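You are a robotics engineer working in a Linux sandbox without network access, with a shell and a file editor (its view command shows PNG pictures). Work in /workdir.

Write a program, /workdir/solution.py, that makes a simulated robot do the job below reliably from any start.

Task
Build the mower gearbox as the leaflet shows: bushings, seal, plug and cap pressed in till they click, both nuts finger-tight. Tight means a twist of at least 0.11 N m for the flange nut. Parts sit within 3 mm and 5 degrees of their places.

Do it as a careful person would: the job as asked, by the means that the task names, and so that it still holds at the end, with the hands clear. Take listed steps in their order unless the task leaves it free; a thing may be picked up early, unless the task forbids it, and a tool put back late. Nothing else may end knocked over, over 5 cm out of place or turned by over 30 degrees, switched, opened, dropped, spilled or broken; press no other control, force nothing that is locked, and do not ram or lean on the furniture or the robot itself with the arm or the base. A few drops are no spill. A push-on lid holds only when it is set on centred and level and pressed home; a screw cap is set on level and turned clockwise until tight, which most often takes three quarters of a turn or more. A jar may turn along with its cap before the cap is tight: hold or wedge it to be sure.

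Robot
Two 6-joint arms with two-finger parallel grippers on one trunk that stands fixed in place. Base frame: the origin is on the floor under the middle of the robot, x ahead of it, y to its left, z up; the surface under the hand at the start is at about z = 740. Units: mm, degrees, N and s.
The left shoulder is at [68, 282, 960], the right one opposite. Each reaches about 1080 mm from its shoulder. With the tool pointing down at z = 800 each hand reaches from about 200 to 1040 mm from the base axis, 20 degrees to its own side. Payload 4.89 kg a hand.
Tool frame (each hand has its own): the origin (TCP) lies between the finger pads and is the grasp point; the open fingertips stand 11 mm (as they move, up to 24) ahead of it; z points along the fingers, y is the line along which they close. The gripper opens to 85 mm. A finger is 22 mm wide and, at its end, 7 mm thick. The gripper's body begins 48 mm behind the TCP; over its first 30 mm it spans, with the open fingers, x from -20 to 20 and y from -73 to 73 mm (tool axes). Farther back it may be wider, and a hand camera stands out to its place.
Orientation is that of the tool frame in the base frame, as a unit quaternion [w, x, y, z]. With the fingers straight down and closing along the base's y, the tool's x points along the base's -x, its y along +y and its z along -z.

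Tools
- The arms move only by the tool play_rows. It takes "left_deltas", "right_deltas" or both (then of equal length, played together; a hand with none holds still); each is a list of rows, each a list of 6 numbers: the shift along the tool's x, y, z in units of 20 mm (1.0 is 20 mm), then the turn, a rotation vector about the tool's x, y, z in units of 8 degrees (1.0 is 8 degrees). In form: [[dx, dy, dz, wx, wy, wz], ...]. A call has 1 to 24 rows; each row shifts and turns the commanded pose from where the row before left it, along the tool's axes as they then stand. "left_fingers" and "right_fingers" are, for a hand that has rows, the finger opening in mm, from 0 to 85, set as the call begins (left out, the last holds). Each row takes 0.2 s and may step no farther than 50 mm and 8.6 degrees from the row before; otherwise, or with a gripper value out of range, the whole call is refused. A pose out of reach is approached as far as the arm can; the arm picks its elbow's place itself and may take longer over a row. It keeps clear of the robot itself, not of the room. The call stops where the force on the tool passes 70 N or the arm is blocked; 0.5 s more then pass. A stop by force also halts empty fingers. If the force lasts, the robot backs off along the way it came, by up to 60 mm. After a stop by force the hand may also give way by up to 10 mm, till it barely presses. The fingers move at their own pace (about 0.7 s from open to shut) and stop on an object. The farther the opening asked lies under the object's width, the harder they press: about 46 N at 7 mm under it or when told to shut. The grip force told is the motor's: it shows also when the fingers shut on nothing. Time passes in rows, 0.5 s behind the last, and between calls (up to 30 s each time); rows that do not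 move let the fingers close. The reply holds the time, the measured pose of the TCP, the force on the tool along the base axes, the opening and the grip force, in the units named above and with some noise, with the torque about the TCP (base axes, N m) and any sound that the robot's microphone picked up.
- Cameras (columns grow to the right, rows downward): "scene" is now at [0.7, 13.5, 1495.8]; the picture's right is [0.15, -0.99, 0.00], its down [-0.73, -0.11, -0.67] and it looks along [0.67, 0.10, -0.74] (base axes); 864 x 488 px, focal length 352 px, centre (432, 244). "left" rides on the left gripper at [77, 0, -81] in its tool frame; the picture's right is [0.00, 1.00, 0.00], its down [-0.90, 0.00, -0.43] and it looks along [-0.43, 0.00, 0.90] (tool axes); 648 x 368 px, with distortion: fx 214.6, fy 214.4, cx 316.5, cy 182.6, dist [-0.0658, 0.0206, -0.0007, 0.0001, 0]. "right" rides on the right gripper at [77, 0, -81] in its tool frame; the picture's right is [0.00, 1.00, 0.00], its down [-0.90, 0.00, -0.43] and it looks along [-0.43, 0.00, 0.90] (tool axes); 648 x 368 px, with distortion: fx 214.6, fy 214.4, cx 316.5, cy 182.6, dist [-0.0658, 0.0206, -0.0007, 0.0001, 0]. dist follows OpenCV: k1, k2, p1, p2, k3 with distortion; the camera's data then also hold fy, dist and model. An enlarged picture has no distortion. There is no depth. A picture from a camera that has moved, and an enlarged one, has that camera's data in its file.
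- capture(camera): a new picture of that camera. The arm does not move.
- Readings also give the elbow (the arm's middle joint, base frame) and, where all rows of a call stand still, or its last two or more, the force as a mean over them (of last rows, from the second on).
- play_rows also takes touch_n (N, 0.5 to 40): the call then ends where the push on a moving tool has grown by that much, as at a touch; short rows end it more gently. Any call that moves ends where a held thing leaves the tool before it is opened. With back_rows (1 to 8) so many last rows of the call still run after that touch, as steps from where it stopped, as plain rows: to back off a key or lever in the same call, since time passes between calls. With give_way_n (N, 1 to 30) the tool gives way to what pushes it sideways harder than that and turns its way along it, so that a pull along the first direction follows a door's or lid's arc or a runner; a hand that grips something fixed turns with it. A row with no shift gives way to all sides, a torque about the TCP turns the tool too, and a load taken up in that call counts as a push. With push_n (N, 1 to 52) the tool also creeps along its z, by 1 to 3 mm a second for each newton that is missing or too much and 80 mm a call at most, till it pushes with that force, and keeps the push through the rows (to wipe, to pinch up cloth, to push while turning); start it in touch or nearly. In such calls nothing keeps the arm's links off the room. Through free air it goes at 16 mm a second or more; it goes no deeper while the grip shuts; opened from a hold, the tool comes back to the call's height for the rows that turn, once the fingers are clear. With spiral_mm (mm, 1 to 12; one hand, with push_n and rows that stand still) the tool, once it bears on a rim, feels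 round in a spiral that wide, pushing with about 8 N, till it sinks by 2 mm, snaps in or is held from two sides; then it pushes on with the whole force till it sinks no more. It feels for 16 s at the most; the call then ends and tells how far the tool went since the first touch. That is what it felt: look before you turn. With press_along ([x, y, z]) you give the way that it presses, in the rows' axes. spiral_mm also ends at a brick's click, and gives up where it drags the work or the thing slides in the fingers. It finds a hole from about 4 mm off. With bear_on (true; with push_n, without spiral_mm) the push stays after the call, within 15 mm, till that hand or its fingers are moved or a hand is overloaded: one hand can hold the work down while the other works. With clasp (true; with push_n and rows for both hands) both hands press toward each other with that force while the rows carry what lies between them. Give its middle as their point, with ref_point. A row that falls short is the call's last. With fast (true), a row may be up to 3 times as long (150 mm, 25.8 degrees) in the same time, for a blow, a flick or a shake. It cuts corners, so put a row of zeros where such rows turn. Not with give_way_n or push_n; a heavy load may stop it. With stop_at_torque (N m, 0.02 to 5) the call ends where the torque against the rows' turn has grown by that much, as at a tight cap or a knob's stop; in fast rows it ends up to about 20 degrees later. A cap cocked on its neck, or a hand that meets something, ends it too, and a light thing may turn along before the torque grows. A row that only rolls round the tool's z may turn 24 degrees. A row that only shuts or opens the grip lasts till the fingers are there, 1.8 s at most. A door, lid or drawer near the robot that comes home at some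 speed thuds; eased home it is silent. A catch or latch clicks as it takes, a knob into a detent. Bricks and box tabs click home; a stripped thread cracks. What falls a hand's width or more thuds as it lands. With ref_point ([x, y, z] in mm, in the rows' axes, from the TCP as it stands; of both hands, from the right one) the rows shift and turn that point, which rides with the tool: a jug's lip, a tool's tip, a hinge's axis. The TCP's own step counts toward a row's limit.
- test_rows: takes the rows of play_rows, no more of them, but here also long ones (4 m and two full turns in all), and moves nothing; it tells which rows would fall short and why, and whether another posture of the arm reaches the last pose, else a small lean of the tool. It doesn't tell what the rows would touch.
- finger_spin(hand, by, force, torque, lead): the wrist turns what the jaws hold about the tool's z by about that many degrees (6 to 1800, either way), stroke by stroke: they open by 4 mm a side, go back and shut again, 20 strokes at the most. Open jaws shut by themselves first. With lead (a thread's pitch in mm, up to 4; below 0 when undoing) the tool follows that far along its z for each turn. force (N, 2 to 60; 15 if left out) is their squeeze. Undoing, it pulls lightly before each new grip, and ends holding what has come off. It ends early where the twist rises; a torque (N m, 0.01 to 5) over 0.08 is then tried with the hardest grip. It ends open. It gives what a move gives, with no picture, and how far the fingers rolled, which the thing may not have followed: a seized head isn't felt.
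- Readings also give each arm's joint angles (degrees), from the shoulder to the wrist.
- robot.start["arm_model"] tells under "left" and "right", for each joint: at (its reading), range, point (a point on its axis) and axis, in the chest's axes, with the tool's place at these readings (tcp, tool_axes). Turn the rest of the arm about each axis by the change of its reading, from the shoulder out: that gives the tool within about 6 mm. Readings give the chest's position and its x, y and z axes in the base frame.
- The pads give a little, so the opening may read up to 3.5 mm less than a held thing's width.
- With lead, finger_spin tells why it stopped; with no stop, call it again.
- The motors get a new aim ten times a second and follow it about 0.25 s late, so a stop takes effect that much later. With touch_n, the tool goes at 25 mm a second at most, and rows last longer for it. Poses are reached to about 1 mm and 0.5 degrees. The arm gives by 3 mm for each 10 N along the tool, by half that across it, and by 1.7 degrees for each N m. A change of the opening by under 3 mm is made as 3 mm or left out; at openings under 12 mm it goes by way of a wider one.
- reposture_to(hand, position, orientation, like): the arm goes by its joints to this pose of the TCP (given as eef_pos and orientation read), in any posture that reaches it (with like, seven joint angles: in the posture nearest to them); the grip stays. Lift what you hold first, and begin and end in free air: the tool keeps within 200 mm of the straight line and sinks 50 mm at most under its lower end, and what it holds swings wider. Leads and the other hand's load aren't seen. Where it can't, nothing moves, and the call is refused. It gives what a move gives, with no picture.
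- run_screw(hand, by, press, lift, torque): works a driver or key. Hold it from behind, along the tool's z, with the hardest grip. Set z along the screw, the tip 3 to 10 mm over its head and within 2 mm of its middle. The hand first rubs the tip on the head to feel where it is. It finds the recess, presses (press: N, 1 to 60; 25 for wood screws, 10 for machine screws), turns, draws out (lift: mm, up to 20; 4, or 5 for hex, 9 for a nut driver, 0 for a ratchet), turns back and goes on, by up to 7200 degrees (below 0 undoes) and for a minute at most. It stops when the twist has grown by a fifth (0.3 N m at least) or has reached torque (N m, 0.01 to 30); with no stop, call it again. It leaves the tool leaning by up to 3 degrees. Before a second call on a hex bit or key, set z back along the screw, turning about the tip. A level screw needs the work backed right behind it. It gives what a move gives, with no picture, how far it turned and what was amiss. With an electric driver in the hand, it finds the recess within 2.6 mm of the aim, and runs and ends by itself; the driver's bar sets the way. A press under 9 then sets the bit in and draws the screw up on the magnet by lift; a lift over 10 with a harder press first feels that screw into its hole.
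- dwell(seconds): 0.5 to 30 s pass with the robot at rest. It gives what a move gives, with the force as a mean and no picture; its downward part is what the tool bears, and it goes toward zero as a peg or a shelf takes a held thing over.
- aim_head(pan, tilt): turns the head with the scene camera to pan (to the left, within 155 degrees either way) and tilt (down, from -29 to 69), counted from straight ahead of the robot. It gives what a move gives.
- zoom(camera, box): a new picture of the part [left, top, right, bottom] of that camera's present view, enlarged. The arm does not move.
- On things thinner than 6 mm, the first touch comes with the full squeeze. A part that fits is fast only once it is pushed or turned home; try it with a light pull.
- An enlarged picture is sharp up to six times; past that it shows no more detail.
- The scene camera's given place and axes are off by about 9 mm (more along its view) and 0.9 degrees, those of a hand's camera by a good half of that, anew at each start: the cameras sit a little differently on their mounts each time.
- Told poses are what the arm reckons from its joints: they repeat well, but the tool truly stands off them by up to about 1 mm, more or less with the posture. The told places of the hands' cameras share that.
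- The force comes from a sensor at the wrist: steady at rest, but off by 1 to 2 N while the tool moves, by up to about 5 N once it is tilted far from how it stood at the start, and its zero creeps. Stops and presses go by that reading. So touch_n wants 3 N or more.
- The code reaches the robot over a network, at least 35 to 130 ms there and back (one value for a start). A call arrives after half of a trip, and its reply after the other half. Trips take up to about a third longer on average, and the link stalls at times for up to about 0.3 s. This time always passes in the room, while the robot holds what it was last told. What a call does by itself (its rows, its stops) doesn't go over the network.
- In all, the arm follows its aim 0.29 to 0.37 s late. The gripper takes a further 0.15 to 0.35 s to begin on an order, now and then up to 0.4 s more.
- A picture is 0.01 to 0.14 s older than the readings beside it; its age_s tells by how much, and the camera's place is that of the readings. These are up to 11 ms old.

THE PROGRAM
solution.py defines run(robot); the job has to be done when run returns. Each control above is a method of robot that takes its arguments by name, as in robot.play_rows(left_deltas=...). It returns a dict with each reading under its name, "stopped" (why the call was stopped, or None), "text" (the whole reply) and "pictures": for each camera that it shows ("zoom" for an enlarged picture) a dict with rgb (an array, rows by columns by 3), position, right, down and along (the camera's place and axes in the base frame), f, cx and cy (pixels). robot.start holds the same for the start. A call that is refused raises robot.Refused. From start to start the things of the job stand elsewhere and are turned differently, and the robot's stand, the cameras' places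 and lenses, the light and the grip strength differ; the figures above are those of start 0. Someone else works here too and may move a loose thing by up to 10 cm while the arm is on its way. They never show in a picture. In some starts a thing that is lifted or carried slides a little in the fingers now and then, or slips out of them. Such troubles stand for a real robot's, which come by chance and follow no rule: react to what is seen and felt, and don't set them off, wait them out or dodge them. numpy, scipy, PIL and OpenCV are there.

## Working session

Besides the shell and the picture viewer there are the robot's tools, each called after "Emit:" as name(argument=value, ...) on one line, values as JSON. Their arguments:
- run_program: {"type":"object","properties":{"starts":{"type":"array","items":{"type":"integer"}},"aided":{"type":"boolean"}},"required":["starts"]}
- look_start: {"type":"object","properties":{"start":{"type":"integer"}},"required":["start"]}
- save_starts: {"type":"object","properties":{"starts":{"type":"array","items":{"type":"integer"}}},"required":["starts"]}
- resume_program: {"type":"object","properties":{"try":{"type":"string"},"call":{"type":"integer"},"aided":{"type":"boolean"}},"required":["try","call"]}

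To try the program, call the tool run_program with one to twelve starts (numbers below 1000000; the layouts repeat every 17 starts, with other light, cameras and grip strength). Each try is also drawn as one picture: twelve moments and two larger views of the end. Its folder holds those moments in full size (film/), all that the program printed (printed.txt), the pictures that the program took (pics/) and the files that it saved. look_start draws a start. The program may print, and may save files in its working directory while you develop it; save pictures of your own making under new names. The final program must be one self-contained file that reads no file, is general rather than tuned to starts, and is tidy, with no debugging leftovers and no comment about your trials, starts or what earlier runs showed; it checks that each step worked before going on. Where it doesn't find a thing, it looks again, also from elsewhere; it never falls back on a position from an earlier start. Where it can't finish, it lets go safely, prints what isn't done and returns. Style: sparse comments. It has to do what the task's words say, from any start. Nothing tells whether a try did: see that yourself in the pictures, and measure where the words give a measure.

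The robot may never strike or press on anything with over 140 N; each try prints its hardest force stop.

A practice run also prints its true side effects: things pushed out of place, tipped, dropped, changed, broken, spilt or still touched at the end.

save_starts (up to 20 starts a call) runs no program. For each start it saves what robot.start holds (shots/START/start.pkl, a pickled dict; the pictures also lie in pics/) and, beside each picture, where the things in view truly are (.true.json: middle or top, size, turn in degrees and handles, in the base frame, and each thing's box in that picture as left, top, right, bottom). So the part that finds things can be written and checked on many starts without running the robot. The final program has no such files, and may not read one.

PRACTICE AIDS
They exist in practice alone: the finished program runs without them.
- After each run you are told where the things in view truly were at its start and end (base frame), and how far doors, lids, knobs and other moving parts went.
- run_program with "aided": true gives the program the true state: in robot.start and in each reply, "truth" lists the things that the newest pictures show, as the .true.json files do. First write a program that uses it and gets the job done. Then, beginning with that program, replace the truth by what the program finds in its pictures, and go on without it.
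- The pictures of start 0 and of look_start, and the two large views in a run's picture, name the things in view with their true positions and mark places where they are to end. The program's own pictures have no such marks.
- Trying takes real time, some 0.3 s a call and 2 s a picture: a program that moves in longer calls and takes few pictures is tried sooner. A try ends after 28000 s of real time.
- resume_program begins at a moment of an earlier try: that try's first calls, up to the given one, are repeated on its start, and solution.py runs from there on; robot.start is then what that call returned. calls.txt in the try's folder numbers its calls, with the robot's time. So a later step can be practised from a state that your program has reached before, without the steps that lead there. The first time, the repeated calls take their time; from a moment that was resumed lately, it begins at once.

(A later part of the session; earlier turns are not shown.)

```bash
cd /workdir/dev; cat src/40_hand.py src/50_bench.py
```

```text
# ---------------------------------------------------------------- arms

STILL = [0.0] * 6
STIFFNESS = 2.5
SPAN = 880.0
WRIST = 60.0
BACK = np.vstack([corners(b) for b in gripper_boxes(85)[:3]])


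class Rig:
    """The robot and its latest readings."""

    def __init__(self, robot):
        self.robot, self.reply, self.clicked = robot, robot.start, False
        self.hands = [Hand(self, "left", 1), Hand(self, "right", -1)]

    def call(self, control, **arguments):
        try:
            reply = getattr(self.robot, control)(**arguments)
        except self.robot.Refused as refusal:
            self.reply = self.robot.dwell(seconds=0.5)
            raise Trouble(f"{control} was refused: {refusal}")
        self.clicked |= any(row.startswith("heard") and ("snap" in row or "click" in row) for row in reply["text"].splitlines())
        if "left_eef_pos" in reply:
            self.reply = reply
            for hand in self.hands:
                if hand.load:
                    hand.load.T = hand.pose @ hand.hold
        return reply

    def play(self, rows, fingers=None, **options):
        """Plays the rows of one or both hands; tells why they were stopped, if they were."""
        count = max(map(len, rows.values()))
        for first in range(0, count, 24):
            arguments = dict(options)
            for hand, own in rows.items():
                arguments[f"{hand.name}_deltas"] = (own + [STILL] * (count - len(own)))[first:first + 24]
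                if fingers is not None:
                    arguments[f"{hand.name}_fingers"] = float(np.clip(fingers, 0, 85))
            stopped = self.call("play_rows", **arguments)["stopped"]
            if stopped:
                return stopped
        return None

    def go(self, paths, fingers=None):
        """Moves hands through free air; a path is a list of poses, each perhaps with its mm a row."""
        stopped = self.play({hand: hand.rows([*path, None]) for hand, path in paths.items()}, fingers)
        astray = [hand.name for hand in paths if hand.settle() > 12]
        if stopped or astray:
            raise Trouble(f"a move ended early: {stopped or astray}")


class Hand:
    def __init__(self, rig, name, side):
        self.rig, self.name, self.side = rig, name, side
        start = rig.robot.start
        self.lens = start["pictures"][name]
        self.mount = inv(self.pose) @ told_pose(self.lens)
        self.shoulder = np.add(start["chest position"], start["arm_model"][name]["point"][0])
        self.aim, self.camera = self.pose, Camera()
        self.load, self.hold, self.grasp, self.width, self.misses = None, None, None, 0.0, 0
        self.seeming, self.clarity = None, 0.0

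    def read(self, key):
        return self.rig.reply[f"{self.name}_{key}"]

    @property
    def pose(self):
        T = move(*self.read("eef_pos"))
        T[:3, :3] = Rotation.from_quat(np.roll(self.read("orientation"), -1)).as_matrix()
        return T

    @property
    def opening(self):
        return self.read("gripper_width")

    def plane(self, T):
        """The direction in which the arm stretches out to reach this pose, and its wrist's place."""
        wrist = apply(T, [0, 0, -242]) - self.shoulder
        return bearing(wrist) + self.side * np.degrees(np.arcsin(127 / max(norm(wrist[:2]), 128))), wrist

    def roll(self, T):
        return wrap(heading(T @ DOWN) - self.plane(T)[0])

    def joints(self, T):
        """The wrist's three joints at this pose, from the shoulder; there are none near where they line up."""
        angle, wrist = self.plane(T)
        across = turn(z=angle)[:3, 1]
        link = np.cross(T[:3, 2], across)
        joint = wrist - 100 * link / norm(link)
        return np.array([wrist, joint, joint - across * (joint @ across)] * bool(norm(link) > 0.45)).reshape(-1, 3)

    def stretch(self, T):
        """The distance that upper arm and forearm, 817 mm together, have to span."""
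        return next((norm(joint) for joint in self.joints(T)[2:]), 1000.0)

    def room(self, T, opening, cloud):
        """How far the gripper and the wrist keep from a cloud of points at this pose, and the wrist from the bench."""
        gaps = [min(norm(cloud - joint, axis=1).min(initial=999), joint[2] - BENCH - 15) - WRIST
                for joint in self.joints(T) + self.shoulder]
        return min([clearance(T, opening, cloud), *gaps])

    def reaches(self, T, spare=0.0):
        return 250 < self.stretch(T) < 797 - spare and abs(self.roll(T)) < 163

    def spans(self, points, spare=0.0):
        """Whether the hand can work straight down at these points of the bench."""
        return norm(points[..., :2] - self.shoulder[:2], axis=-1) < SPAN - spare

    def between(self, start, goal, step=45.0):
        """Poses that lead to the goal; the wrist turns the way that avoids its stop."""
        yaws = [self.roll(T) + self.plane(T)[0] for T in (start, goal)]
        tilts = [gap(turn(z=yaw) @ DOWN, T)[3:] for yaw, T in zip(yaws, (start, goal))]
        shift, swing = goal[:3, 3] - start[:3, 3], np.hypot(yaws[1] - yaws[0], norm(tilts[1] - tilts[0]))
        count = int(max(1, np.ceil(norm(shift) / step), np.ceil(swing / min(7.6, step))))
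        for t in np.arange(1, count + 1) / count:
            T = tool(start[:3, 3] + t * shift, yaws[0] + t * (yaws[1] - yaws[0]))
            T = T @ turn(*(tilts[0] + t * (tilts[1] - tilts[0])))
            yield move(*turn(z=self.plane(T)[0])[:3, 0] * -np.clip(self.stretch(T) - 802, 0, 60)) @ T

    def rows(self, path):
        """Rows from the present aim along a path; None in it is a pause."""
        rows = []
        for leg in path:
            if leg is None:
                rows.append(STILL)
                continue
            for T in self.between(self.aim, *(leg if isinstance(leg, tuple) else [leg])):
                for left in range(int(norm(T[:3, 3] - self.aim[:3, 3]) / 49) + 1, 0, -1):
                    row = gap(self.aim, T) / left
                    rows.append((row / [20, 20, 20, 8, 8, 8]).tolist())
                    self.aim = self.aim @ screw(row)
        return rows

    def settle(self):
        """Brings the reckoned aim nearer to the measured pose and tells how far they were apart."""
        off = gap(self.aim, self.pose)
        self.aim = self.aim @ screw(off * np.repeat([1 if norm(off[:3]) > 1 else 0.35, 1 if norm(off[3:]) > 0.5 else 0.35], 3))
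        return norm(off[:3]) + norm(off[3:])

    def go(self, *path, fingers=None):
        self.rig.go({self: path}, fingers)

    def blockers(self):
        fingers = Thing(Shape("fingers", [], boxes=gripper_boxes(self.opening + 1.2)[3:]), self.pose)
        return [fingers, self.load] if self.load else [fingers]

    def lowest(self, T, droop=0.0):
        """The height of the lowest point of the hand and its load; its back and wrist count as lower by droop."""
        points = [corners(b) for opening in (20, 85) for b in gripper_boxes(opening)]
        if self.load:
            points.append(apply(self.hold, self.load.shape.skin))
        back = min([apply(T, BACK)[:, 2].min(), *self.joints(T)[:, 2] + self.shoulder[2] - WRIST])
        return min(apply(T, np.vstack(points))[:, 2].min(), back - droop)

    def grip(self, opening):
        if self.rig.play({self: [STILL] * 2}, opening):
            self.rig.play({self: [STILL] * 2})
        self.settle()

    def lower(self, goal, force, beyond=6.0, step=3.0):
        """Goes down to beyond the goal unless pushed back that hard; returns the height left over the goal."""
        stopped = self.rig.play({self: self.rows([(above(goal, -beyond), step), None, None])}, touch_n=force)
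        left = self.pose[2, 3] - goal[2, 3]
        if stopped:
            self.aim = above(goal, left)
        note("lower", left, gap(goal, self.pose))
        return left

    def press(self, force, count=12, **options):
        """Pushes straight down with this force."""
        if lean(self.aim @ DOWN) > 2:
            options["press_along"] = (-self.aim[2, :3]).tolist()
        self.rig.play({self: [STILL] * count}, push_n=force, **options)
        self.aim = above(self.pose, 0 if "spiral_mm" in options else -self.read("ft_force")[2] / STIFFNESS)

    def lookouts(self, point, yaw, distance, pitch=0.0, slant=0.0):
        """Poses whose camera sees the point from that far, slant degrees off the fingers' direction.

        Each leans a little more toward the shoulder than the one before.
        """
        ray = turn(y=-slant)[:3, 2] * distance
        T = tool((0, 0, 0), yaw, pitch) @ move(*-(self.mount @ self.camera.fix)[:3, 3] - ray)
        axis = turn(z=bearing(point - self.shoulder))[:3, 1]
        return filter(self.reaches, (move(*point) @ turn(*-tilt * axis) @ T for tilt in range(0, 50, 4)))

    def zoom(self, box):
        picture = self.rig.call("zoom", camera=self.name, box=[float(b) for b in box])["pictures"]["zoom"]
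        view = View(picture, self.camera, self.blockers())
        # The camera's told place and the tool's differ by a little; the tool's is the one that counts.
        view.told[:3, 3] = self.pose[:3, 3] - view.told[:3, :3] @ inv(self.mount)[:3, 3]
        return view

    def snap(self, points, margin=4.0):
        """An enlarged picture of these points and a margin (mm) round them."""
        q = apply(inv(self.pose @ self.mount @ self.camera.fix), np.reshape(points, (-1, 3)))
        lens, xy = self.lens, q[:, :2] / np.maximum(q[:, 2:], 20)
        r2 = np.minimum((xy ** 2).sum(1, keepdims=True), 3)
        uv = lens["f"] * xy * (1 + lens["dist"][0] * r2 + lens["dist"][1] * r2 ** 2) + (lens["cx"], lens["cy"])
        size = np.array(lens["rgb"].shape[1::-1])
        need = np.ptp(uv, axis=0) + 2 * margin * lens["f"] / np.median(q[:, 2])
        half = size / 2 * np.clip((need / size).max(), 1 / 6, 1)
        middle = np.clip((uv.min(0) + uv.max(0)) / 2, half, size - half)
        return self.zoom([*middle - half, *middle + half])



# ---------------------------------------------------------------- the bench

LOW, HIGH = np.array([330.0, -620.0]), np.array([1190.0, 760.0])
CELL = 4.0
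USUAL = {INPUT: 0.55, OUTPUT: 0.65, CLUSTER: 0.68, DOWEL: 0.68}
USUAL_FALLEN = {INPUT: 0.42, OUTPUT: 0.48, DOWEL: 0.5, NUT: 0.56, CLUSTER: 0.6}
LEDGES = {RACK: (6, 18), CASE: (12, 24), COVER: (33,)}
ODD_TILTS = (15, 35, 55, 75, 105, 135, 160)


def usual(thing):
    """The support that such a thing has as a rule."""
    return USUAL_FALLEN.get(thing.shape, 0.7) if thing.fallen else USUAL.get(thing.shape, 0.85)


def showing(views, thing):
    ends = apply(thing.T, [(0, 0, 0), (0, 0, min(thing.shape.height, 56))])
    return [view for view in views if view.shows(view.project(ends)).all()]


def make_out(top, views, shape, z=0.0):
    """The places where a large thing may stand as (support, thing), the likeliest first."""
    found = []
    for score, guess in top.find(shape, stances(shape, z), 5):
        own = [view for view in views if view.shows(view.project(guess.middle))]
        for view in sorted(own, key=lambda view: -len(view.trace(guess)[0]))[:2]:
            thing = Thing(shape, guess.T)
            spot(thing, view, 20, slack=ROUGH, swing=4)
            support = fit_ends(thing, view, ROUGH)
            thing.T = move(*thing.place[:2], guess.place[2]) @ turn(z=heading(thing.T))
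            found.append((score + support, support, thing))
    return [hit[1:] for hit in sorted(found, key=lambda hit: -hit[0])]


def gone(thing, views, others):
    """Whether the views would show the thing if it were still there, and do not."""
    own = [view for view in showing(views, thing) if len(view.trace(thing, others)[0]) > 0.5 * len(thing.edges(view.eye)[0])]
    supports = [fit(Thing(thing.shape, thing.T), [view], STANDING, (2.5, 1.5, 1.2, 1), others) for view in own]
    wood, seen = bare(own, thing.place + ring(thing.shape.radius / 3, 0)[:, :3])
    return bool(own) and max(supports) < 0.55 * usual(thing) and wood.sum() > 0.6 * seen.sum()


def overlap(a, b):
    """Whether two things would stand in each other."""
    small, large = sorted((a, b), key=lambda thing: thing.shape.radius)
    if norm(a.middle[:2] - b.middle[:2]) > large.shape.radius + large.shape.height:
        return False
    hull = cv2.convexHull(np.float32(large.skin()[:, :2]))
    return cv2.pointPolygonTest(hull, tuple(map(float, small.middle[:2])), True) > -0.6 * small.shape.radius


def alike(a, b):
    return a.shape is b.shape and norm(a.middle[:2] - b.middle[:2]) < 8 + a.shape.size / 3


def ledges(place, shape, known):
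    """The heights over the bench at which a part may rest near a place."""
    heights, bench = set(), True
    for thing in known:
        if thing.shape in LEDGES:
            inside = cv2.pointPolygonTest(cv2.convexHull(np.float32(thing.skin()[:, :2])), tuple(map(float, place[:2])), True)
            if inside > -shape.size / 2:
                heights |= {round(thing.place[2] - BENCH + z) for z in LEDGES[thing.shape]}
            bench &= inside < 25
    return [0] * bench + sorted(heights)


def paint(grid, points, margin, value, low=LOW):
    """Sets the cells that lie under the points' hull, grown by the margin."""
    hull = cv2.convexHull(np.int32((points[:, 1::-1] - low[::-1]) / CELL + 0.5))
    cv2.fillConvexPoly(grid, hull, value)
    cv2.polylines(grid, [hull], True, value, max(1, round(2 * margin / CELL)))
    return grid


class Bench:
    """What stands where, as far as the cameras have seen."""

    def __init__(self):
        self.loose, self.wrong, self.rack = [], [], None
        self.cells = np.dstack(np.meshgrid(*(np.arange(a, b, CELL) for a, b in zip(LOW, HIGH)), [BENCH], indexing="ij"))
        self.covered, self.wood, self.sure = np.zeros((3, *self.cells.shape[:2]), "u1")
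        self.strangers, self.spikes, self.clutter = np.zeros((0, 3)), np.zeros((0, 3)), None

    def learn_wood(self, views):
        tints = [view.tint(self.cells)[view.shows(view.project(self.cells))] for view in views]
        views[0].camera.wood = np.median(np.vstack(tints), axis=0)[:2]

    def chart(self, views, known):
        """Maps what else covers the wood, and takes it to be the taller the wider it is."""
        wood, seen = bare(views, self.cells, known)
        self.wood[seen], self.covered[seen] = wood[seen], ~wood[seen]
        for thing in known:
            paint(self.covered, thing.skin(), 6 + thing.shape.height / 5, 0)
        taken = cv2.medianBlur(self.covered, 3) & (np.cumsum(self.wood, axis=0) > 12)
        depth = CELL * cv2.distanceTransform(taken, cv2.DIST_L2, 3)
        count = np.cumsum(taken, axis=0)
        run = CELL * (count - np.maximum.accumulate(count * (1 - taken), axis=0))
        large = cv2.dilate(np.uint8(depth > 45), np.ones((31, 31))) > 0
        height = np.minimum(12 + 2.2 * np.where(large, run, depth), 270) * (depth > CELL)
        sparse = np.indices(height.shape).sum(0) % 3 == 0
        self.strangers = np.vstack([self.cells[(height > z) & (sparse | (depth < 12))] + (0, 0, z + 10)
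                                    for z in range(10, 270, 20)])

    def free_places(self, thing, known, margin):
        """Where on the bench the thing could stand, turned as it is, with this much room all round."""
        free = self.sure.copy()
        free[cv2.medianBlur(self.covered, 3) > 0] = 0
        for other in known:
            paint(free, other.skin(), 2, 0)
        size = int((thing.shape.radius + margin) / CELL) + 1
        stamp = paint(np.zeros((2 * size + 1,) * 2, "u1"), thing.skin(), margin, 1, thing.place[:2] - size * CELL)
        return self.cells[::3, ::3][cv2.erode(free, stamp, borderValue=0)[::3, ::3] > 0]

    def foot(self, bench, place):
        """The height at which a thing stands there: a hole of the rack takes it 6 mm over the bench."""
        holes = apply(self.rack.T, [(x, y, 0) for x, y in RACK_HOLES])
        return bench + 6 * (norm(holes[:, :2] - place[:2], axis=1).min() < 6)

    def on_wood(self, thing, views):
        """The share of bare wood round a thing."""
        if overlap(thing, self.rack):
            return float(thing.place[2] > self.rack.place[2] + 3)
        wood, seen = bare(views, thing.place + ring(thing.shape.radius + 7, 0)[:, :3])
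        return wood.sum() / max(seen.sum(), 1)

    def suspects(self, views, shapes, low, high, known):
        """Things of these shapes that the views of one camera may show, each with its merit."""
        camera, out = views[0].camera, []
        top = TopView(views, low, high, 1.0, camera.bench)
        for shape in shapes:
            found = top.find(shape, stances(shape), 25)
            if shape in (INPUT, IDLER, OUTPUT, DOWEL):
                found += [hit for hit in top.find(shape, stances(shape, 6), 25) if overlap(hit[1], self.rack)]
            for _, thing in found:
                own = showing(views, thing)
                if not own or abs(thing.place[2] - self.foot(camera.bench, thing.place)) > 1:
                    continue
                doubt = 0.3 * max(off_colour(thing, own) - 0.7, 0) + max(0.85 - self.on_wood(thing, own), 0)
                if doubt > 0.5 or any(overlap(thing, other) for other in known):
                    continue
                racked = thing.place[2] > camera.bench + 3
                fits = [Thing(shape, thing.T) for _ in own]
                support = np.mean([fit(t, [view], (1, 1, 0.7, 0.005, 0.005, 5), (1.5, 1.2, 1)) for t, view in zip(fits, own)])
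                doubt += 0.1 * max(np.ptp([t.place[:2] for t in fits], axis=0).max() - 1, 0)
                doubt += {IDLER: 0.3 * (not racked), DOWEL: 0.4 * racked}.get(shape, 0)
                out.append((support / usual(thing) - doubt, thing))
        return out

    def stands(self, thing):
        """Whether a part stands upright on the bench or in the rack."""
        return lean(thing.T) < 1 and abs(thing.place[2] - self.foot(BENCH, thing.place)) < 3.5

    def crowded(self, thing, others):
        """Whether there is anything near a part that it could lean on."""
        points = np.vstack([self.strangers] + [other.skin() for other in others])
        return norm(points[:, :2] - thing.middle[:2], axis=1).min() < 1.3 * thing.shape.size + 5

    def unexplained(self, views, known):
        return [view.without(known, [t for t in known if t in self.loose and t.shape in KIT]) for view in views]

    def learn_clutter(self, views, known):
        """Notes what shows before anything has been moved; what shows outside the kit's area may be thin and tall."""
        marks, seen = self.marks(self.unexplained(views, known))
        self.clutter = 0.8 * cv2.dilate(np.float32(np.where(seen, marks, 0.5)), np.ones((5, 5)))
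        for thing in known:
            if thing.shape in (CASE, COVER):
                paint(self.clutter, thing.skin(), 16, 0)
        paint(self.sure, np.vstack([thing.skin() for thing in known]), 60, 1)
        foreign = (self.clutter > 0.15) & (self.sure == 0) & (self.cells[..., 0] > 500)
        self.spikes = np.vstack([self.cells[::3, ::3][foreign[::3, ::3]] + (0, 0, z) for z in range(10, 170, 25)])

    def marks(self, views):
        """How thickly strong edges that are heeded lie on each cell, and which cells are seen."""
        total, seen = np.zeros((2, *self.wood.shape), "f4")
        for view in views:
            edges = norm(edge_field(view.image, 0.07), axis=2) * view.heeded
            uv = view.project(self.cells + (0, 0, 8))
            total += view.shows(uv) * sample(cv2.GaussianBlur(edges, (0, 0), 4 * view.K[0, 0] / (view.eye[2] - BENCH)), uv)[..., 0]
            seen += view.shows(uv)
        return total / np.maximum(seen, 1), seen > 0

    def strays(self, views, shapes, known):
        """Things of these shapes that may have come down where something new shows, each with its merit."""
        views, out = self.unexplained(views, known), []
        heat = self.marks(views)[0] - self.clutter
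        large = sum(paint(np.zeros_like(self.wood), thing.skin(), 3, 1) for thing in known if thing.shape in LEDGES) > 0
        for part, count, bonus in ((heat * ~large, 12, 0.2), (heat * large, 8, -0.1)):
            for _ in range(count):
                cell = np.unravel_index(part.argmax(), part.shape)
                if part[cell] < 0.12:
                    break
                cv2.circle(part, tuple(map(int, cell[::-1])), 5, 0, -1)
                place = self.cells[cell]
                own = sorted((view for view in views if view.shows(view.project(place))), key=lambda view: norm(view.eye - place))[:2]
                for shape in shapes:
                    support, thing = make_out_lie(shape, own, place, ledges(place, shape, known))
                    doubt = 0.3 * max(off_colour(thing, own) - 1, 0) + max(0.5 - heat[cell], 0) + 0.15 * (len(own) < 2)
                    out.append((min(support / usual(thing), 1.1) + bonus - doubt, thing))
                    note("stray", place[:2], heat[cell], large[cell], support, off_colour(thing, own), lean(thing.T), out[-1][0])
        return out

    def admit(self, suspects, wanted, confirm):
        """Takes the likeliest suspects that are confirmed as the wanted things."""
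        wanted, tried = list(wanted), []
        suspects = [(merit - 0.3 * sum(alike(thing, other) for other in self.wrong), thing) for merit, thing in suspects]
        for merit, thing in sorted(suspects, key=lambda hit: -hit[0] + 0.4 * (hit[1].shape is DOWEL)):
            if merit < 0.55 or thing.shape not in wanted or len(tried) > 4 or any(alike(thing, t) for t in tried):
                continue
            if any(alike(thing, t) or self.stands(thing) and self.stands(t) and overlap(thing, t) for t in self.loose if t.shape in KIT):
                continue
            if confirm(thing):
                wanted.remove(thing.shape)
                self.loose.append(thing)
            else:
                tried.append(thing)
        self.wrong += tried
```

```bash
cd /workdir/dev; sed -n 1,320p src/60_worker.py
```

```text
# ---------------------------------------------------------------- finding and handling things

# Height of the fingertips over the thing's foot; width there; the turns of the hand that suit it.
Grip = namedtuple("Grip", "tip width every phase x y squeeze", defaults=(0, 0, 0, 0, 10))
GRIPS = {
    CASE: Grip(6, 76, 180), COVER: Grip(15, 76, 180), BUSHING: Grip(6.5, 22), INPUT: Grip(32, 15),
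    IDLER: Grip(30, 9.9), CLUSTER: Grip(15, 26.7, 30, 15), OUTPUT: Grip(52, 9.9), DOWEL: Grip(13, 10),
    NUT: Grip(3.5, 13.8, 60), PLUG: Grip(9, 16), SEAL: Grip(1.8, 24.2, squeeze=3.4), PULLEY: Grip(1.2, 47.8),
    CAP: Grip(2.5, 18),
}
BY_THE_BOSS = Grip(35, 24.8, x=BORES[1])
Plan = namedtuple("Plan", "merit thing hand grip yaw pitch opening")
PITCHES = (0, 12, 24, 36)
CRUISE = 118.0
# The lean from which a part still settles on its foot with ease.
STEADY = {CLUSTER: 40, PULLEY: 34, SEAL: 28, CAP: 20, NUT: 17, BUSHING: 10, PLUG: 6, DOWEL: 5}
NEAR_SPANS = (1.5, 1.2, 0.8, 0.5, 0.3)


def grasp_pose(thing, grip, yaw, pitch=0.0):
    """A tilted finger takes a low thing near its lower corner."""
    aside = -np.clip(pitch / 3, -5, 5) * (thing.shape.height < 20)
    tip = max(grip.tip, 1.2 + (11 - abs(aside)) * abs(np.sin(np.radians(pitch))))
    if grip.every:
        yaw += wrap(heading(thing.T) + grip.phase - yaw, grip.every)
    return tool(apply(thing.T, (grip.x, 0, tip)), yaw, pitch) @ move(-aside, 0, -fingertip(grip.width))


def planned_hold(plan):
    return inv(grasp_pose(plan.thing, plan.grip, plan.yaw, plan.pitch)) @ plan.thing.T


def way_costs(shape, hold, width):
    """The pitches of the hand at which a held part could be let go, and what speaks against each."""
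    x, _, z = hold[:3, 2]
    pitches = np.degrees(np.arctan2(x, -z)) % 3 + np.arange(-75, 73, 3)
    up = np.array([np.sin(np.radians(pitches)), 0 * pitches, -np.cos(np.radians(pitches))])
    leans = np.degrees(np.arccos(np.clip(hold[:3, 2] @ up, -1, 1)))
    leans = np.minimum(leans, 180 - leans) if shape in REVERSIBLE else leans
    part, fingers = (apply(hold, shape.skin) @ up).min(0), fingertip(width) * up[2] - 11 * np.abs(up[0])
    hover, steady = np.maximum(part - fingers + 0.8, 0), STEADY.get(shape, 1.5)
    standing = 2 * (leans / steady) ** 2 + 2 * (hover / min(steady / 2, 5)) ** 2
    lying = 8 + leans / 30 + 7 * (leans > 135) + hover / 3 + np.abs(leans[:, None] - RESTS[shape]).min(1) / 6
    costs = np.where(standing < 3.5, standing, lying) + steepness(pitches)
    return pitches, costs + 99 * ((BACK @ up).min(0) < np.minimum(part, fingers) + 12)


def steepness(pitch):
    return np.maximum(np.abs(pitch) - 40, 0) / 12 + np.abs(pitch) / 100


def ways_down(shape, hold, width):
    """Poses about a point of the bench in which a held part can be let go, the best first."""
    pitches, costs = way_costs(shape, hold, width)
    poses = [tool((0, 0, 0), 0, pitches[k]) @ hold for k in np.argsort(costs) if costs[k] < 99]
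    return [move(*-apply(T, (0, 0, shape.height / 2))[:2], -apply(T, shape.skin)[:, 2].min()) @ T for T in poses]


def pinches(thing):
    """The grips that would hold a part however it lies, as (firmness, pose of the tool, grip)."""
    body = apply(thing.T, thing.shape.body())
    (*_, floor), (*_, top), reach = body.min(0), body.max(0), thing.shape.size + 12
    for aside, pitch in product(range(0, 360, 15), range(-56, 57, 8)):
        if aside % (180 if 8 < lean(thing.T) < 172 else 45) and pitch % 24:
            continue
        frame = tool((*thing.middle[:2], floor), bearing(thing.T[:, 2]) + aside, pitch)
        x, y, z = np.float32(apply(inv(frame), body).T)
        sin, cos = np.sin(np.radians(pitch)), np.cos(np.radians(pitch))
        tips = np.array([(u, h + 11 * abs(sin)) for h in (1.2, 3, 6, 10, 16, 24, 34, 45) if h < top - floor - 2
                         for u in np.arange(-reach, reach, reach / 11)]) @ [[cos, sin], [sin, -cos]]
        inside = np.minimum(11 - np.abs(x - np.float32(tips[:, :1])), np.float32(tips[:, 1:]) - z)
        sides = []
        for sign in (1, -1):
            out = np.where(inside > -1.5, sign * y, -99)
            touch = np.float32((out > out.max(1, keepdims=True) - 0.6) & (inside > 0))
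            mx, mz, square = (touch @ np.c_[x, z, x * x + z * z]).T / np.maximum(touch.sum(1), 1)
            spread = np.sqrt(np.maximum(square - mx ** 2 - mz ** 2, 0))
            sides.append(np.c_[mx, sign * out.max(1), mz, np.minimum((inside * touch).max(1), 6), np.minimum(spread, 4)])
        for tip, a, b in zip(tips, *sides):
            width, (depth, spread), middle = a[1] - b[1], np.minimum(a[3:], b[3:]), (a[:3] + b[:3]) / 2
            skew = norm((a - b)[:3:2]) / max(width, 1)
            if depth > 1.5 and 5 < width < 74 and skew < 0.6:
                point = apply(frame, middle)
                firmness = depth / 2 + spread / 2 - 4 * skew - norm(point - thing.middle) / 25 - steepness(pitch)
                gx, gy, gz = apply(inv(thing.T), point)
                grip = GRIPS[thing.shape]._replace(tip=gz, width=width, every=0, x=gx, y=gy)
                yield firmness, frame @ move(tip[0], middle[1], tip[1] - fingertip(width)), grip


class Mover:
    """Brings the hands and their cameras to places, clear of what is known to stand on the bench."""

    def __init__(self, robot):
        self.rig, self.bench = Rig(robot), Bench()
        self.hands = self.rig.hands
        self.case, self.built = None, {}

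    def things(self, *without):
        things = self.case, self.bench.rack, *self.bench.loose, *self.built.values()
        return [thing for thing in things if thing is not None and thing not in without]

    def cloud(self, place, *without):
        """Points on everything near a place."""
        points = np.vstack([self.bench.strangers] + [thing.skin() for thing in self.things(*without)])
        return points[norm(points[:, :2] - place[:2], axis=1) < 280]

    def venture(self, hand, T, opening):
        """A cost, from 0 to 6, for reaching in among things whose height is not known."""
        spikes = self.bench.spikes[norm(self.bench.spikes[:, :2] - T[:2, 3], axis=1) < 320]
        return np.clip(4 - hand.room(T, opening, spikes), 0, 18) / 3

    def home(self, hand):
        return tool((400, 520 * hand.side, BENCH + 270), 0)

    def parked(self, hand):
        return norm(hand.aim[:3, 3] - self.home(hand)[:3, 3]) < 30

    def hand_for(self, point):
        return max(self.hands, key=lambda h: (h.spans(point), not self.parked(h), -norm(point - h.shoulder)))

    def leeway(self, hand, way):
        """How far the hand and its load keep from tall strangers along the way, 15 mm at the most."""
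        tall, least = self.bench.strangers[self.bench.strangers[:, 2] > BENCH + CRUISE - 30], 15.0
        for T in (T for a, b in zip(way, way[1:]) for T in hand.between(a, b)):
            least = min(least, clearance(T, 85, tall))
            if hand.load:
                foot = (T @ hand.hold)[:3, 3]
                beside = tall[tall[:, 2] > foot[2] - 15, :2] - foot[:2]
                least = min(least, norm(beside, axis=1).min(initial=999) - hand.load.shape.radius)
        return least

    def route(self, hand, goal):
        """Up over the parts, across and down to the goal; tall things are passed on the robot's side."""
        if norm(goal[:2, 3] - hand.aim[:2, 3]) < 5 and norm(gap(hand.aim, goal)[3:]) < 4:
            return [(goal, 25)]
        ends = [above(T, max(hand.camera.bench + CRUISE - hand.lowest(T, 55), 0)) for T in (hand.aim, goal)]
        ways = [ends] + [[ends[0], *(move(min(x - T[0, 3], 0)) @ T for T in ends), ends[1]] for x in (720, 560)]
        way = max(ways, key=lambda way: self.leeway(hand, way))
        path = [(way[0], 30)] * bool(way[0][2, 3] > hand.aim[2, 3] + 3) + way[1:]
        return path + [None, (goal, 20)] * bool(way[-1][2, 3] > goal[2, 3])

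    def park(self, hand):
        if not self.parked(hand):
            hand.go(*self.route(hand, self.home(hand)))

    def travel(self, hand, goal, fingers=None):
        self.park(self.hands[hand.side > 0])
        hand.go(*self.route(hand, goal), fingers=fingers)

    def lookout(self, hand, point, yaw, distance, pitch=0.0, slant=0.0):
        """A pose with the camera over a point, or as near to that as reach and room allow."""
        cloud = self.cloud(point, hand.load)
        for aside, farther in product((0, 45, -45, 90, -90), (0, 40, 90)):
            for T in hand.lookouts(point, yaw + aside, distance + farther, pitch, slant):
                if hand.lowest(T) > hand.camera.bench + CRUISE and clearance(T, 85, cloud) > 20:
                    return T
        return None

    def look_at(self, hand, *how, fingers=None):
        T = self.lookout(hand, *how)
        if T is None:
            raise Trouble("there is no place to look from")
        self.travel(hand, T, fingers)


class Finder(Mover):
    """Keeps track of where things are; doubt is a thing whose place has to be looked at again."""

    def __init__(self, robot):
        super().__init__(robot)
        self.doubt, self.scans = None, 0

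    def casting(self):
        """The topmost casting of the gearbox."""
        return next((thing for thing in self.built.values() if thing.shape is COVER), self.case)

    def shift_gearbox(self, T):
        """Moves the whole gearbox so that its topmost casting has this pose."""
        shift = T @ inv(self.casting().T)
        for thing in (self.case, *self.built.values()):
            thing.T = shift @ thing.T

    def scan(self):
        """Both cameras go over the bench, each time a little aside of before; returns the views of each."""
        for hand in self.hands:
            self.park(hand)
        groups, shift = [[] for _ in self.hands], (0, 55, -55)[self.scans % 3]
        self.scans += 1
        for y, order in ((130, 1), (-130, -1)):
            for x, distance in ((470, 320), (645, 320), (820, 320), (1000, 390))[::order]:
                points = [np.array([x - abs(shift), 70 + 260 * hand.side + y + shift, BENCH]) for hand in self.hands]
                self.rig.go({hand: [next(hand.lookouts(p, 0, distance, 0, 10))] for hand, p in zip(self.hands, points)})
                for views, hand, p in zip(groups, self.hands, points):
                    views.append(hand.snap([p + (a, b, 0) for a in (-125, 125 + 30 * (x > 900)) for b in (-170, 170)], 0))
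        return groups

    def calibrate(self, hand, candidates):
        """Corrects the hand's camera on the first of these castings that proves to be one."""
        for thing in candidates:
            base, views = hand.plane(tool(thing.place, 0))[0], []
            for yaw, *how in ((-110, 270, 0, 12), (-50, 300, -20, 24), (0, 250, 0, 0), (110, 270, 0, 12), (110, 250, 20, 8)):
                self.look_at(hand, thing.middle, base + yaw, *how)
                views.append(hand.snap(thing.skin(), 12))
            support = calibrate(Thing(thing.shape, thing.T), views)
            note("calibrated", hand.name, thing.shape.name, support, gap(np.eye(4), hand.camera.fix), hand.camera.bench, hand.camera.grey)
            if support > 0.72:
                return
            hand.camera.reset()
        raise Trouble("the castings were not found")

    def feel_bench(self, hand):
        """Touches a free place with shut fingers, which tells the height of the bench and so of the camera."""
        places = self.bench.free_places(Thing(PULLEY, self.case.T), self.things(), 30)
        for place in sorted(places[hand.spans(places, 70)], key=lambda p: norm(p - self.case.place))[:1]:
            goal = tool((*place[:2], hand.camera.bench + fingertip(0)), hand.plane(tool(place, 0))[0])
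            self.travel(hand, above(goal, 12), 0)
            hand.lower(goal, 4, 8)
            hand.press(6, 4)
            rise = hand.pose[2, 3] - goal[2, 3]
            hand.go((above(goal, 25), 10))
            note("bench", hand.name, rise, hand.camera.bench + rise)
            if abs(rise) < 4.5:
                hand.camera.bench += rise
                hand.camera.fix = inv(hand.mount) @ move(z=-rise) @ hand.mount @ hand.camera.fix

    def explore(self):
        """Finds the castings, corrects both cameras on them, and then makes out the other things."""
        groups = self.scan()
        views = sum(groups, [])

        def large_things():
            top = TopView(views, LOW, HIGH, 3.0, BENCH)
            found = [[thing for _, thing in make_out(top, views, shape)] for shape in (CASE, COVER, RACK)]
            if not all(found):
                raise Trouble("the castings were not found")
            self.case, self.bench.loose, self.bench.rack = found[0][0], found[1][:1], found[2][0]
            for own in groups:
                self.bench.learn_wood(own)
            return found

        cases, covers, _ = large_things()
        self.bench.chart(views, self.things())
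        for hand in self.hands:
            self.calibrate(hand, sorted((cases[0], covers[0]), key=lambda t: norm(t.place - hand.shoulder)))
        large_things()
        self.take_stock(groups, LOW, HIGH)
        self.bench.learn_clutter(views, self.things())
        for hand in self.hands[::-1]:
            self.feel_bench(hand)

    def take_stock(self, groups, low, high):
        """Finds the small parts that are missing and charts the rest of what the views show."""
        have = [thing.shape for thing in self.things() + [hand.load for hand in self.hands if hand.load]]
        wanted = [shape for shape in KIT for _ in range(KIT[shape][0] - have.count(shape))]
        castings, suspects = [thing for thing in self.things() if thing.shape in (CASE, COVER)], []
        for views in groups * bool(wanted):
            eyes = np.array([view.eye[:2] for view in views])
            patch = np.maximum(low, eyes.min(0) - 230), np.minimum(high, eyes.max(0) + (340, 230))
            suspects += self.bench.suspects(views, dict.fromkeys(wanted), *patch, castings)
        if self.bench.clutter is None:
            self.bench.admit(suspects, wanted, lambda thing: True)
        elif wanted:
            suspects += self.bench.strays(sum(groups, []), dict.fromkeys(wanted), self.things())
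            self.bench.admit(suspects, wanted, self.examine)
        self.bench.chart(sum(groups, []), self.things())
        note("stock", [(t.shape.name, t.place.round().tolist()) for t in self.bench.loose if t.shape in wanted], "of", len(wanted))

    def scout(self, place):
        return max(self.hands, key=lambda hand: (hand.spans(place, -60), not hand.load, -norm(place - hand.shoulder)))

    def examine(self, thing):
        """Makes out from two sides how a part stands or lies; tells whether it is there."""
        shape, middle, others, views = thing.shape, thing.middle, self.things(thing), []
        hand = self.scout(middle)
        for aside in (-50, 50):
            T = self.lookout(hand, middle, hand.plane(tool(middle, 0))[0] + aside, 200, 0, 20)
            if T is None:
                return False
            self.travel(hand, T)
            views += self.bench.unexplained([hand.snap(middle, (shape.height + shape.radius) / 2 + 16)], others)
        heights = ledges(middle, shape, others)
        support, seen = make_out_lie(shape, views, middle, heights)
        if support < 0.9 * usual(seen) and self.bench.crowded(thing, others):
            support, seen = max((support, seen), make_out_lie(shape, views, middle, heights, ODD_TILTS), key=lambda hit: hit[0])
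        merit = support / usual(seen) - 0.25 * max(off_colour(seen, views) - 1.5, 0)
        note("examine", shape.name, support, merit, off_colour(seen, views), lean(seen.T), seen.middle, seen.skin()[:, 2].min())
        for view in views:
            show("examine", view, [seen], others)
        if merit < 0.68:
            return False
        thing.T, thing.examined = above(seen.T, BENCH - hand.camera.bench), True
        if shape in REVERSIBLE and lean(thing.T) > 90:
            thing.T = thing.T @ move(z=shape.height) @ DOWN
        erect = Thing(shape, move(*thing.place) @ turn(z=heading(thing.T)))
        if lean(thing.T) < 3.5 and self.bench.stands(erect):
            thing.T = erect.T
        return True

    def look_again(self, everywhere):
        """Brings what is known up to date round the doubted thing, or all over the bench."""
        if everywhere:
            groups, low, high = self.scan(), LOW, HIGH
        else:
            place, views = self.doubt.place, []
            hand = self.scout(place)
            for aside in (-70, 70):
                point = np.array([place[0], place[1] + aside, BENCH])
                self.look_at(hand, point, 0, 330, 0, 6)
                views.append(hand.snap([point + (a, b, 0) for a in (-135, 135) for b in (-170, 170)], 0))
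            groups, low, high = [views], place[:2] - 220, place[:2] + 220
        views, casting, doubted, self.doubt = sum(groups, []), self.casting(), self.doubt, None
        for thing in (casting, self.bench.rack, *self.bench.loose):
            if any(thing is hand.load for hand in self.hands):
                continue
            if not (thing is doubted and thing.shape not in KIT or gone(thing, views, self.things(thing))):
                continue
            note("gone", thing.shape.name, thing.place)
            if thing.shape in KIT:
```

```bash
cd /workdir/dev; sed -n 321,605p src/60_worker.py
```

```text
                self.bench.loose.remove(thing)
                continue
            top = TopView(views, low, high, 3.0, BENCH)
            for support, seen in make_out(top, views, thing.shape, thing.place[2] - BENCH)[:1]:
                note("large", support, seen.place, heading(seen.T))
                if support > 0.5 and thing is casting:
                    flipped = bool(self.built) and abs(wrap(heading(seen.T) - heading(thing.T))) > 90
                    self.shift_gearbox(seen.T @ turn(z=180 * flipped))
                elif support > 0.5:
                    thing.T = seen.T
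        self.take_stock(groups, low, high)

    def lost(self, thing):
        """Notes that a thing is not where it was thought to be."""
        self.doubt = thing
        if thing.shape in KIT and thing in self.bench.loose:
            self.bench.loose.remove(thing)
        return Trouble(f"the {thing.shape.name} is not where it was")

    def inspect(self, hand, thing, yaw, fingers=None):
        """Measures a loose thing from above."""
        large = thing.shape not in KIT
        self.look_at(hand, apply(thing.T, (0, 0, min(thing.shape.height, 50))), yaw, 235, 0, 6 * large, fingers=fingers)
        view, others = hand.snap(thing.skin(), 14), self.things(thing)
        seen = Thing(thing.shape, above(thing.T, self.bench.foot(hand.camera.bench, thing.place) - thing.place[2]))
        support = spot(seen, view, 10, others, swing=8 if large else 180)
        if large:
            support = fit_ends(seen, view)
        doubt = 0 if large else 0.12 * max(off_colour(seen, [view]) - 1.5, 0)
        note("inspect", thing.shape.name, support, seen.place - thing.place, doubt)
        show("inspect", view, [seen], others)
        if support - doubt < (0.5 if thing.examined or large else 0.65):
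            raise self.lost(thing)
        thing.T = seen.T

    def measure_gearbox(self, hand):
        casting, view = self.casting(), hand.snap(self.case.skin(), 16)
        seen = Thing(casting.shape, above(casting.T, hand.camera.bench - self.case.place[2]))
        start, others = seen.T, self.things(casting, self.case)
        support = spot(seen, view, 22, others, (2, 2, 0.4, 0.005, 0.005, 3), 8)
        if not self.built:
            support = fit_ends(seen, view)
        note("case", support, gap(start, seen.T), seen.place)
        show("case", view, [seen], others)
        if support < 0.5:
            raise self.lost(casting)
        self.shift_gearbox(above(seen.T, start[2, 3] - seen.place[2]))


class Handler(Finder):
    """Takes things up and puts them down."""

    def __init__(self, robot):
        super().__init__(robot)
        self.chance, self.missed = np.random.default_rng(0), []

    def holder(self):
        return next((hand for hand in self.hands if hand.load), None)

    def grasps(self, thing, pitch, grip):
        """The ways to take a thing with room for the hand, the best first."""
        cloud, plans = self.cloud(thing.place, thing), []
        if thing.shape not in KIT:
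            skin = thing.shape.skin
            jutting = (skin[:, 2] > grip.tip + 4) & (np.abs(skin[:, 0] - grip.x) > 20)
            cloud = np.vstack([cloud, apply(thing.T, skin[jutting])])
        yaws = heading(thing.T) + grip.phase + np.arange(0, 360, grip.every or 15)
        for hand, yaw, pitch in product(self.hands, yaws, {pitch, -pitch}):
            T = grasp_pose(thing, grip, yaw, pitch)
            if not (hand.reaches(T) and hand.reaches(above(T, 100), -12)) or apply(T, BACK)[:, 2].min() < BENCH + 15:
                continue
            for spare in (18, 9):
                opening = min(grip.width + spare, 85)
                room = clearance(T, opening, cloud)
                if room > 3.5:
                    merit = min(room, 14) + spare / 3 - abs(hand.roll(T)) / 25 - hand.stretch(T) / 100 - self.parked(hand)
                    plans.append(Plan(merit - 2 * self.venture(hand, T, opening), thing, hand, grip, yaw, pitch, opening))
                    break
        return sorted(plans, key=lambda plan: -plan.merit)

    def take(self, plan):
        _, thing, hand, grip, yaw, pitch, opening = plan
        note("plan", thing.shape.name, hand.name, plan.merit, yaw, pitch, opening, thing.place)
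        self.inspect(hand, thing, yaw, opening)
        self.seize(hand, thing, grasp_pose(thing, grip, yaw, pitch), grip, opening)

    def seize(self, hand, thing, goal, grip, opening):
        self.travel(hand, above(goal, thing.skin()[:, 2].max() + 8 - hand.lowest(goal)), opening)
        seen, view = Thing(thing.shape, thing.T), hand.snap(thing.skin(), 6)
        support = fit_level(seen, [view], STANDING, (2, 1.5, 1, 0.6, 0.4), self.things(thing))
        note("second", support, gap(goal, move(*seen.middle - thing.middle) @ goal)[:3])
        show("second", view, [seen], self.things(thing))
        if support < min(0.35, usual(thing) / 2) or norm(seen.middle - thing.middle) > 3:
            raise self.lost(thing)
        if hand.lower(goal, 10, 0, 5) > 2.5:
            self.doubt = thing
            raise Trouble(f"something is in the way of the {thing.shape.name}")
        asked = max(grip.width - grip.squeeze, 0)
        hand.grip(asked)
        note("gripped", hand.opening, hand.read("grip_force"), hand.read("ft_force"), gap(goal, hand.pose))
        if not max(grip.width - 5, asked + 0.7) < hand.opening < grip.width + 2.5:
            hand.grip(opening)
            raise self.lost(thing)
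        hand.load, hand.grasp, hand.width, hand.misses = thing, grip, hand.opening, 0
        hand.hold = inv(hand.pose) @ thing.T
        hand.hold[1, 3] -= apply(hand.hold, (grip.x, grip.y, grip.tip))[1]
        if grip.every:
            hand.hold = hand.hold @ turn(z=wrap(heading(hand.pose @ DOWN) - heading(thing.T) - grip.phase, grip.every))
        if thing in self.bench.loose:
            self.bench.loose.remove(thing)
        thing.T = hand.pose @ hand.hold
        self.learn_load(hand)

    def pinch(self, thing):
        """Takes up a part that does not stand as it should, if there is room; best so that it can be stood up."""
        shape, own, plans = thing.shape, apply(thing.T, thing.shape.body()), []
        cloud = np.vstack([self.cloud(thing.middle, thing)] + [apply(t.T, t.shape.tops()) for t in self.things(thing)])
        rated = [(firmness - way_costs(shape, inv(T) @ thing.T, grip.width)[1].min() + self.chance.normal(0, 0.3), T, grip)
                 for firmness, T, grip in pinches(thing) if apply(T, BACK)[:, 2].min() > own[:, 2].min() + 12]
        close = cloud[norm(cloud - thing.middle, axis=1) < shape.size + 35]
        for merit, T, grip in sorted(rated, key=lambda hit: -hit[0]):
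            if plans and merit < max(plan[0] for plan in plans) or len(plans) > 120:
                break
            hands = (hand for hand in self.hands if hand.reaches(T) and hand.reaches(above(T, 110), -12))
            if clearance(T, grip.width + 7, close) < 1.5 or clearance(T, grip.width + 3, own[::3]) < 0.5:
                continue
            for hand, spare in product(hands, (16, 7)):
                opening = min(grip.width + spare, 85)
                room = min(hand.room(T, opening, cloud), clearance(above(T, 14), opening, own[::3]) + 1)
                if room > 1.5:
                    awkward = abs(hand.roll(T)) / 120 + hand.stretch(T) / 700 + 0.3 * self.parked(hand)
                    awkward += 2 * sum(norm(gap(P, T)[:3]) < 30 and P[:3, 2] @ T[:3, 2] > 0.95 for P in self.missed)
                    plans.append((merit - 5 / room - awkward - self.venture(hand, T, opening) + spare / 16, hand, T, grip, opening))
        if not plans:
            return False
        merit, hand, T, grip, opening = max(plans, key=lambda plan: plan[0])
        note("pinch", shape.name, hand.name, merit, lean(T @ DOWN), grip, opening, way_costs(shape, inv(T) @ thing.T, grip.width)[1].min())
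        thing.T, T = (above(P, hand.camera.bench - BENCH) for P in (thing.T, T))
        self.missed.append(T)
        self.seize(hand, thing, T, grip, opening)
        self.missed.pop()
        return True

    def sight_load(self, hand):
        """A picture of the load, and a frame where the fingers pinch it, in the load's own axes."""
        view = hand.snap(hand.load.skin(), 12)
        view.blockers.remove(hand.load)
        return view, inv(hand.hold) @ move(*apply(hand.hold, (hand.grasp.x, hand.grasp.y, hand.grasp.tip + 4)))

    def learn_load(self, hand):
        """Notes how the load looks while its place in the fingers is still known."""
        (view, frame), seen = self.sight_load(hand), Thing(hand.load.shape, hand.load.T)
        groups = [[seen.T @ frame @ move(y=y) @ inv(frame)] for y in (0, -0.9, 0.9)]
        hand.clarity = fit_best(seen, view, groups, (1, 1, 1, 0.7, 0.2, 3), NEAR_SPANS, self.things(hand.load), frame)
        hand.seeming = inv(hand.pose) @ seen.T
        note("learn", seen.shape.name, hand.clarity, gap(hand.load.T @ frame, seen.T @ frame))
        show("learn", view, [seen])
        if hand.clarity < 0.42:
            hand.seeming = hand.hold
        elif seen.shape in KIT:
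            hand.hold = hand.hold @ turn(z=heading(inv(hand.hold) @ hand.seeming))

    def measure_load(self, hand):
        """Sees whether the load has slid or tipped in the fingers since the last look."""
        shape, (view, frame) = hand.load.shape, self.sight_load(hand)
        before = hand.pose @ hand.seeming @ frame

        def slid(xs=(0,), zs=(0,), tilts=(0,)):
            return [before @ move(x, 0, z) @ turn(y=a) @ inv(frame) for x, z, a in product(xs, zs, tilts)]

        seen, tipped = Thing(shape, None), Thing(shape, None)
        groups = [slid(), slid(zs=np.arange(-8, 18, 0.8)), slid(xs=np.arange(-10, 10, 0.7))]
        support = fit_best(seen, view, groups, (2, 0.3, 2, 0.1, 0.005, 2), NEAR_SPANS, frame=frame)
        groups = [[seen.T]] + [slid(zs=np.arange(-2, 9, 1.5), tilts=s * np.arange(3, 25, 3)) for s in (1, -1)]
        better = fit_best(tipped, view, groups, (2, 0.3, 2, 0.1, 4, 2), NEAR_SPANS, frame=frame)
        tilt = abs(gap(before, tipped.T @ frame)[4])
        note("load", shape.name, support, gap(before, seen.T @ frame), better - support, gap(before, tipped.T @ frame))
        if better > max(support + 0.02 + tilt / 100, 0.58) and tilt > 0.8 + 90 / max(shape.height, 2 * shape.radius):
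            seen, support = tipped, better
        show("load", view, [seen])
        if support < 0.42:
            raise Trouble(f"the {shape.name} is not seen in the fingers")
        # The distance from the camera is uncertain; within that much a slide is taken to be straight down.
        change = gap(before, seen.T @ frame)
        ray, down = apply(inv(before), view.eye)[::2], -before[2, :3:2]
        along = np.linalg.solve(np.c_[ray / norm(ray), down], change[:3:2])[0]
        limit = 100 / (shape.radius + shape.height)
        x, z = change[:3:2] - ray / norm(ray) * np.clip(along, -limit, limit)
        spin = heading(inv(hand.seeming) @ inv(hand.pose) @ seen.T) * (shape in KIT)
        slide = frame @ move(x, 0, z) @ turn(y=change[4]) @ inv(frame) @ turn(z=spin)
        note("slide", x, z, change[4], spin)
        hand.hold, hand.seeming = hand.hold @ slide, hand.seeming @ slide
        hand.load.T = hand.pose @ hand.hold

    def release(self, hand):
        thing, hand.load = hand.load, None
        hand.grip(hand.opening + 9)
        return thing

    def burden(self, places):
        """How awkward the loose parts would be to bring to the case if it stood at each of these places."""
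        ears = apply(self.case.T, [(x, y, 0) for x, y in STUDS + DOWEL_HOLES]) - self.case.place
        able = np.array([hand.spans(places[:, None] + ears, 10).all(1) for hand in self.hands])
        total = 99.0 * ~able.any(0)
        for thing in self.bench.loose:
            costs = [[0 if hand.spans(thing.place) else 0.3 if hand.spans(thing.place, -100) else 1] for hand in self.hands]
            total += np.where(able, costs, 1).min(0)
        return total

    def places_for(self, thing):
        """Free places where the hands can get at the thing, the best first; for a small part a little by chance."""
        small, rated = thing.shape in KIT, []
        erect = Thing(thing.shape, move(*thing.middle) @ turn(z=0 if small else heading(thing.T)))
        for crowding, margin in enumerate((75, 45, 30, 18)[not small:]):
            places = self.bench.free_places(erect, self.things(thing), margin)
            costs = self.burden(places) if thing is self.case else sum(3 * ~hand.spans(places, 50) for hand in self.hands)
            if small:
                costs = costs + np.maximum(places[:, 0] - 650, 0) / 120 + self.chance.uniform(0, 0.6, len(places))
            rated += zip(costs + crowding + norm(places[:, :2] - erect.place[:2], axis=1) / 400, places)
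        return [place for cost, place in sorted(rated, key=lambda pair: pair[0])[:60] if cost < 99]

    def landing(self, hand, thing, hold, width, places):
        """Where and how this hand can put the thing down, if anywhere."""
        groups = [[turn(z=heading(thing.T))]]
        if thing.shape in KIT:
            groups = [[turn(z=a) @ T for a in range(0, 360, 30)] for T in ways_down(thing.shape, hold, width)]
        for group, place in product(groups, places):
            cloud = self.cloud(place, thing)
            poses = [move(*place[:2], hand.camera.bench) @ T @ inv(hold) for T in group]
            for T in sorted(poses, key=lambda T: abs(abs(hand.roll(T)) - 70) + norm(gap(hand.aim, T)[3:]) / 3):
                spare = lean(T @ DOWN) / 2
                if hand.reaches(T, spare) and hand.reaches(above(T, 110), -12) and hand.room(T, 85, cloud) > 4:
                    free = norm(apply(T @ hold, thing.shape.skin[::9])[:, None] - cloud[::5], axis=2).min(initial=99)
                    if free > 6 and not self.venture(hand, T, 85):
                        return T @ hold
        return None

    def take_to_move(self, things):
        """Takes up one of these things in any way that lets it be stood at a handier place."""
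        places = {thing: self.places_for(thing) for thing in things}
        for pitch, thing in product(PITCHES, things):
            for grip in [GRIPS[thing.shape]] + [BY_THE_BOSS] * (thing.shape is COVER):
                for plan in self.grasps(thing, pitch, grip):
                    if self.landing(plan.hand, thing, planned_hold(plan), grip.width, places[thing]) is not None:
                        return self.take(plan)
        self.doubt = things[0]
        raise Trouble(f"the {things[0].shape.name} cannot be got at")

    def put_down(self, hand):
        thing = hand.load
        T = self.landing(hand, thing, hand.hold, hand.grasp.width, self.places_for(thing))
        if T is None:
            raise Trouble(f"there is no place for the {thing.shape.name}")
        note("put down", thing.shape.name, T[:3, 3], lean(T), lean(T @ inv(hand.hold) @ DOWN))
        self.travel(hand, above(T @ inv(hand.hold), 30))
        with suppress(Trouble):
            self.measure_load(hand)
        goal = T @ inv(hand.hold)
        goal = above(goal, max(hand.camera.bench - hand.lowest(goal), 0))
        hand.go((above(goal, 22), 8), (above(goal, 8), 8))
        if hand.lower(goal, 5, 12) > 5:
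            paint(self.bench.sure, apply(T, thing.shape.skin), 10, 0)
            raise Trouble(f"something is in the way of the {thing.shape.name}")
        self.release(hand).T = T
        if thing is not self.case:
            self.bench.loose.append(thing)
        hand.go((above(hand.aim, thing.skin()[:, 2].max() + 8 - hand.lowest(hand.aim)), 12))
        if hand.grasp not in (GRIPS[thing.shape], BY_THE_BOSS) and not self.examine(thing):
            raise self.lost(thing)

    def set_right(self, thing):
        """Stands a part up on the bench, in several goes if need be; loose things in the way are moved."""
        for _ in range(6):
            if self.bench.stands(thing):
                return
            if not self.pinch(thing):
                near = [other for other in self.bench.loose if other is not thing and self.bench.stands(other)
                        and norm(other.skin() - thing.middle, axis=1).min() < thing.shape.size + 35]
                if not near:
                    break
                self.take_to_move(near)
            self.put_down(self.holder())
        if not self.bench.stands(thing):
            self.lost(thing)
            raise Trouble(f"the {thing.shape.name} cannot be stood up")
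```

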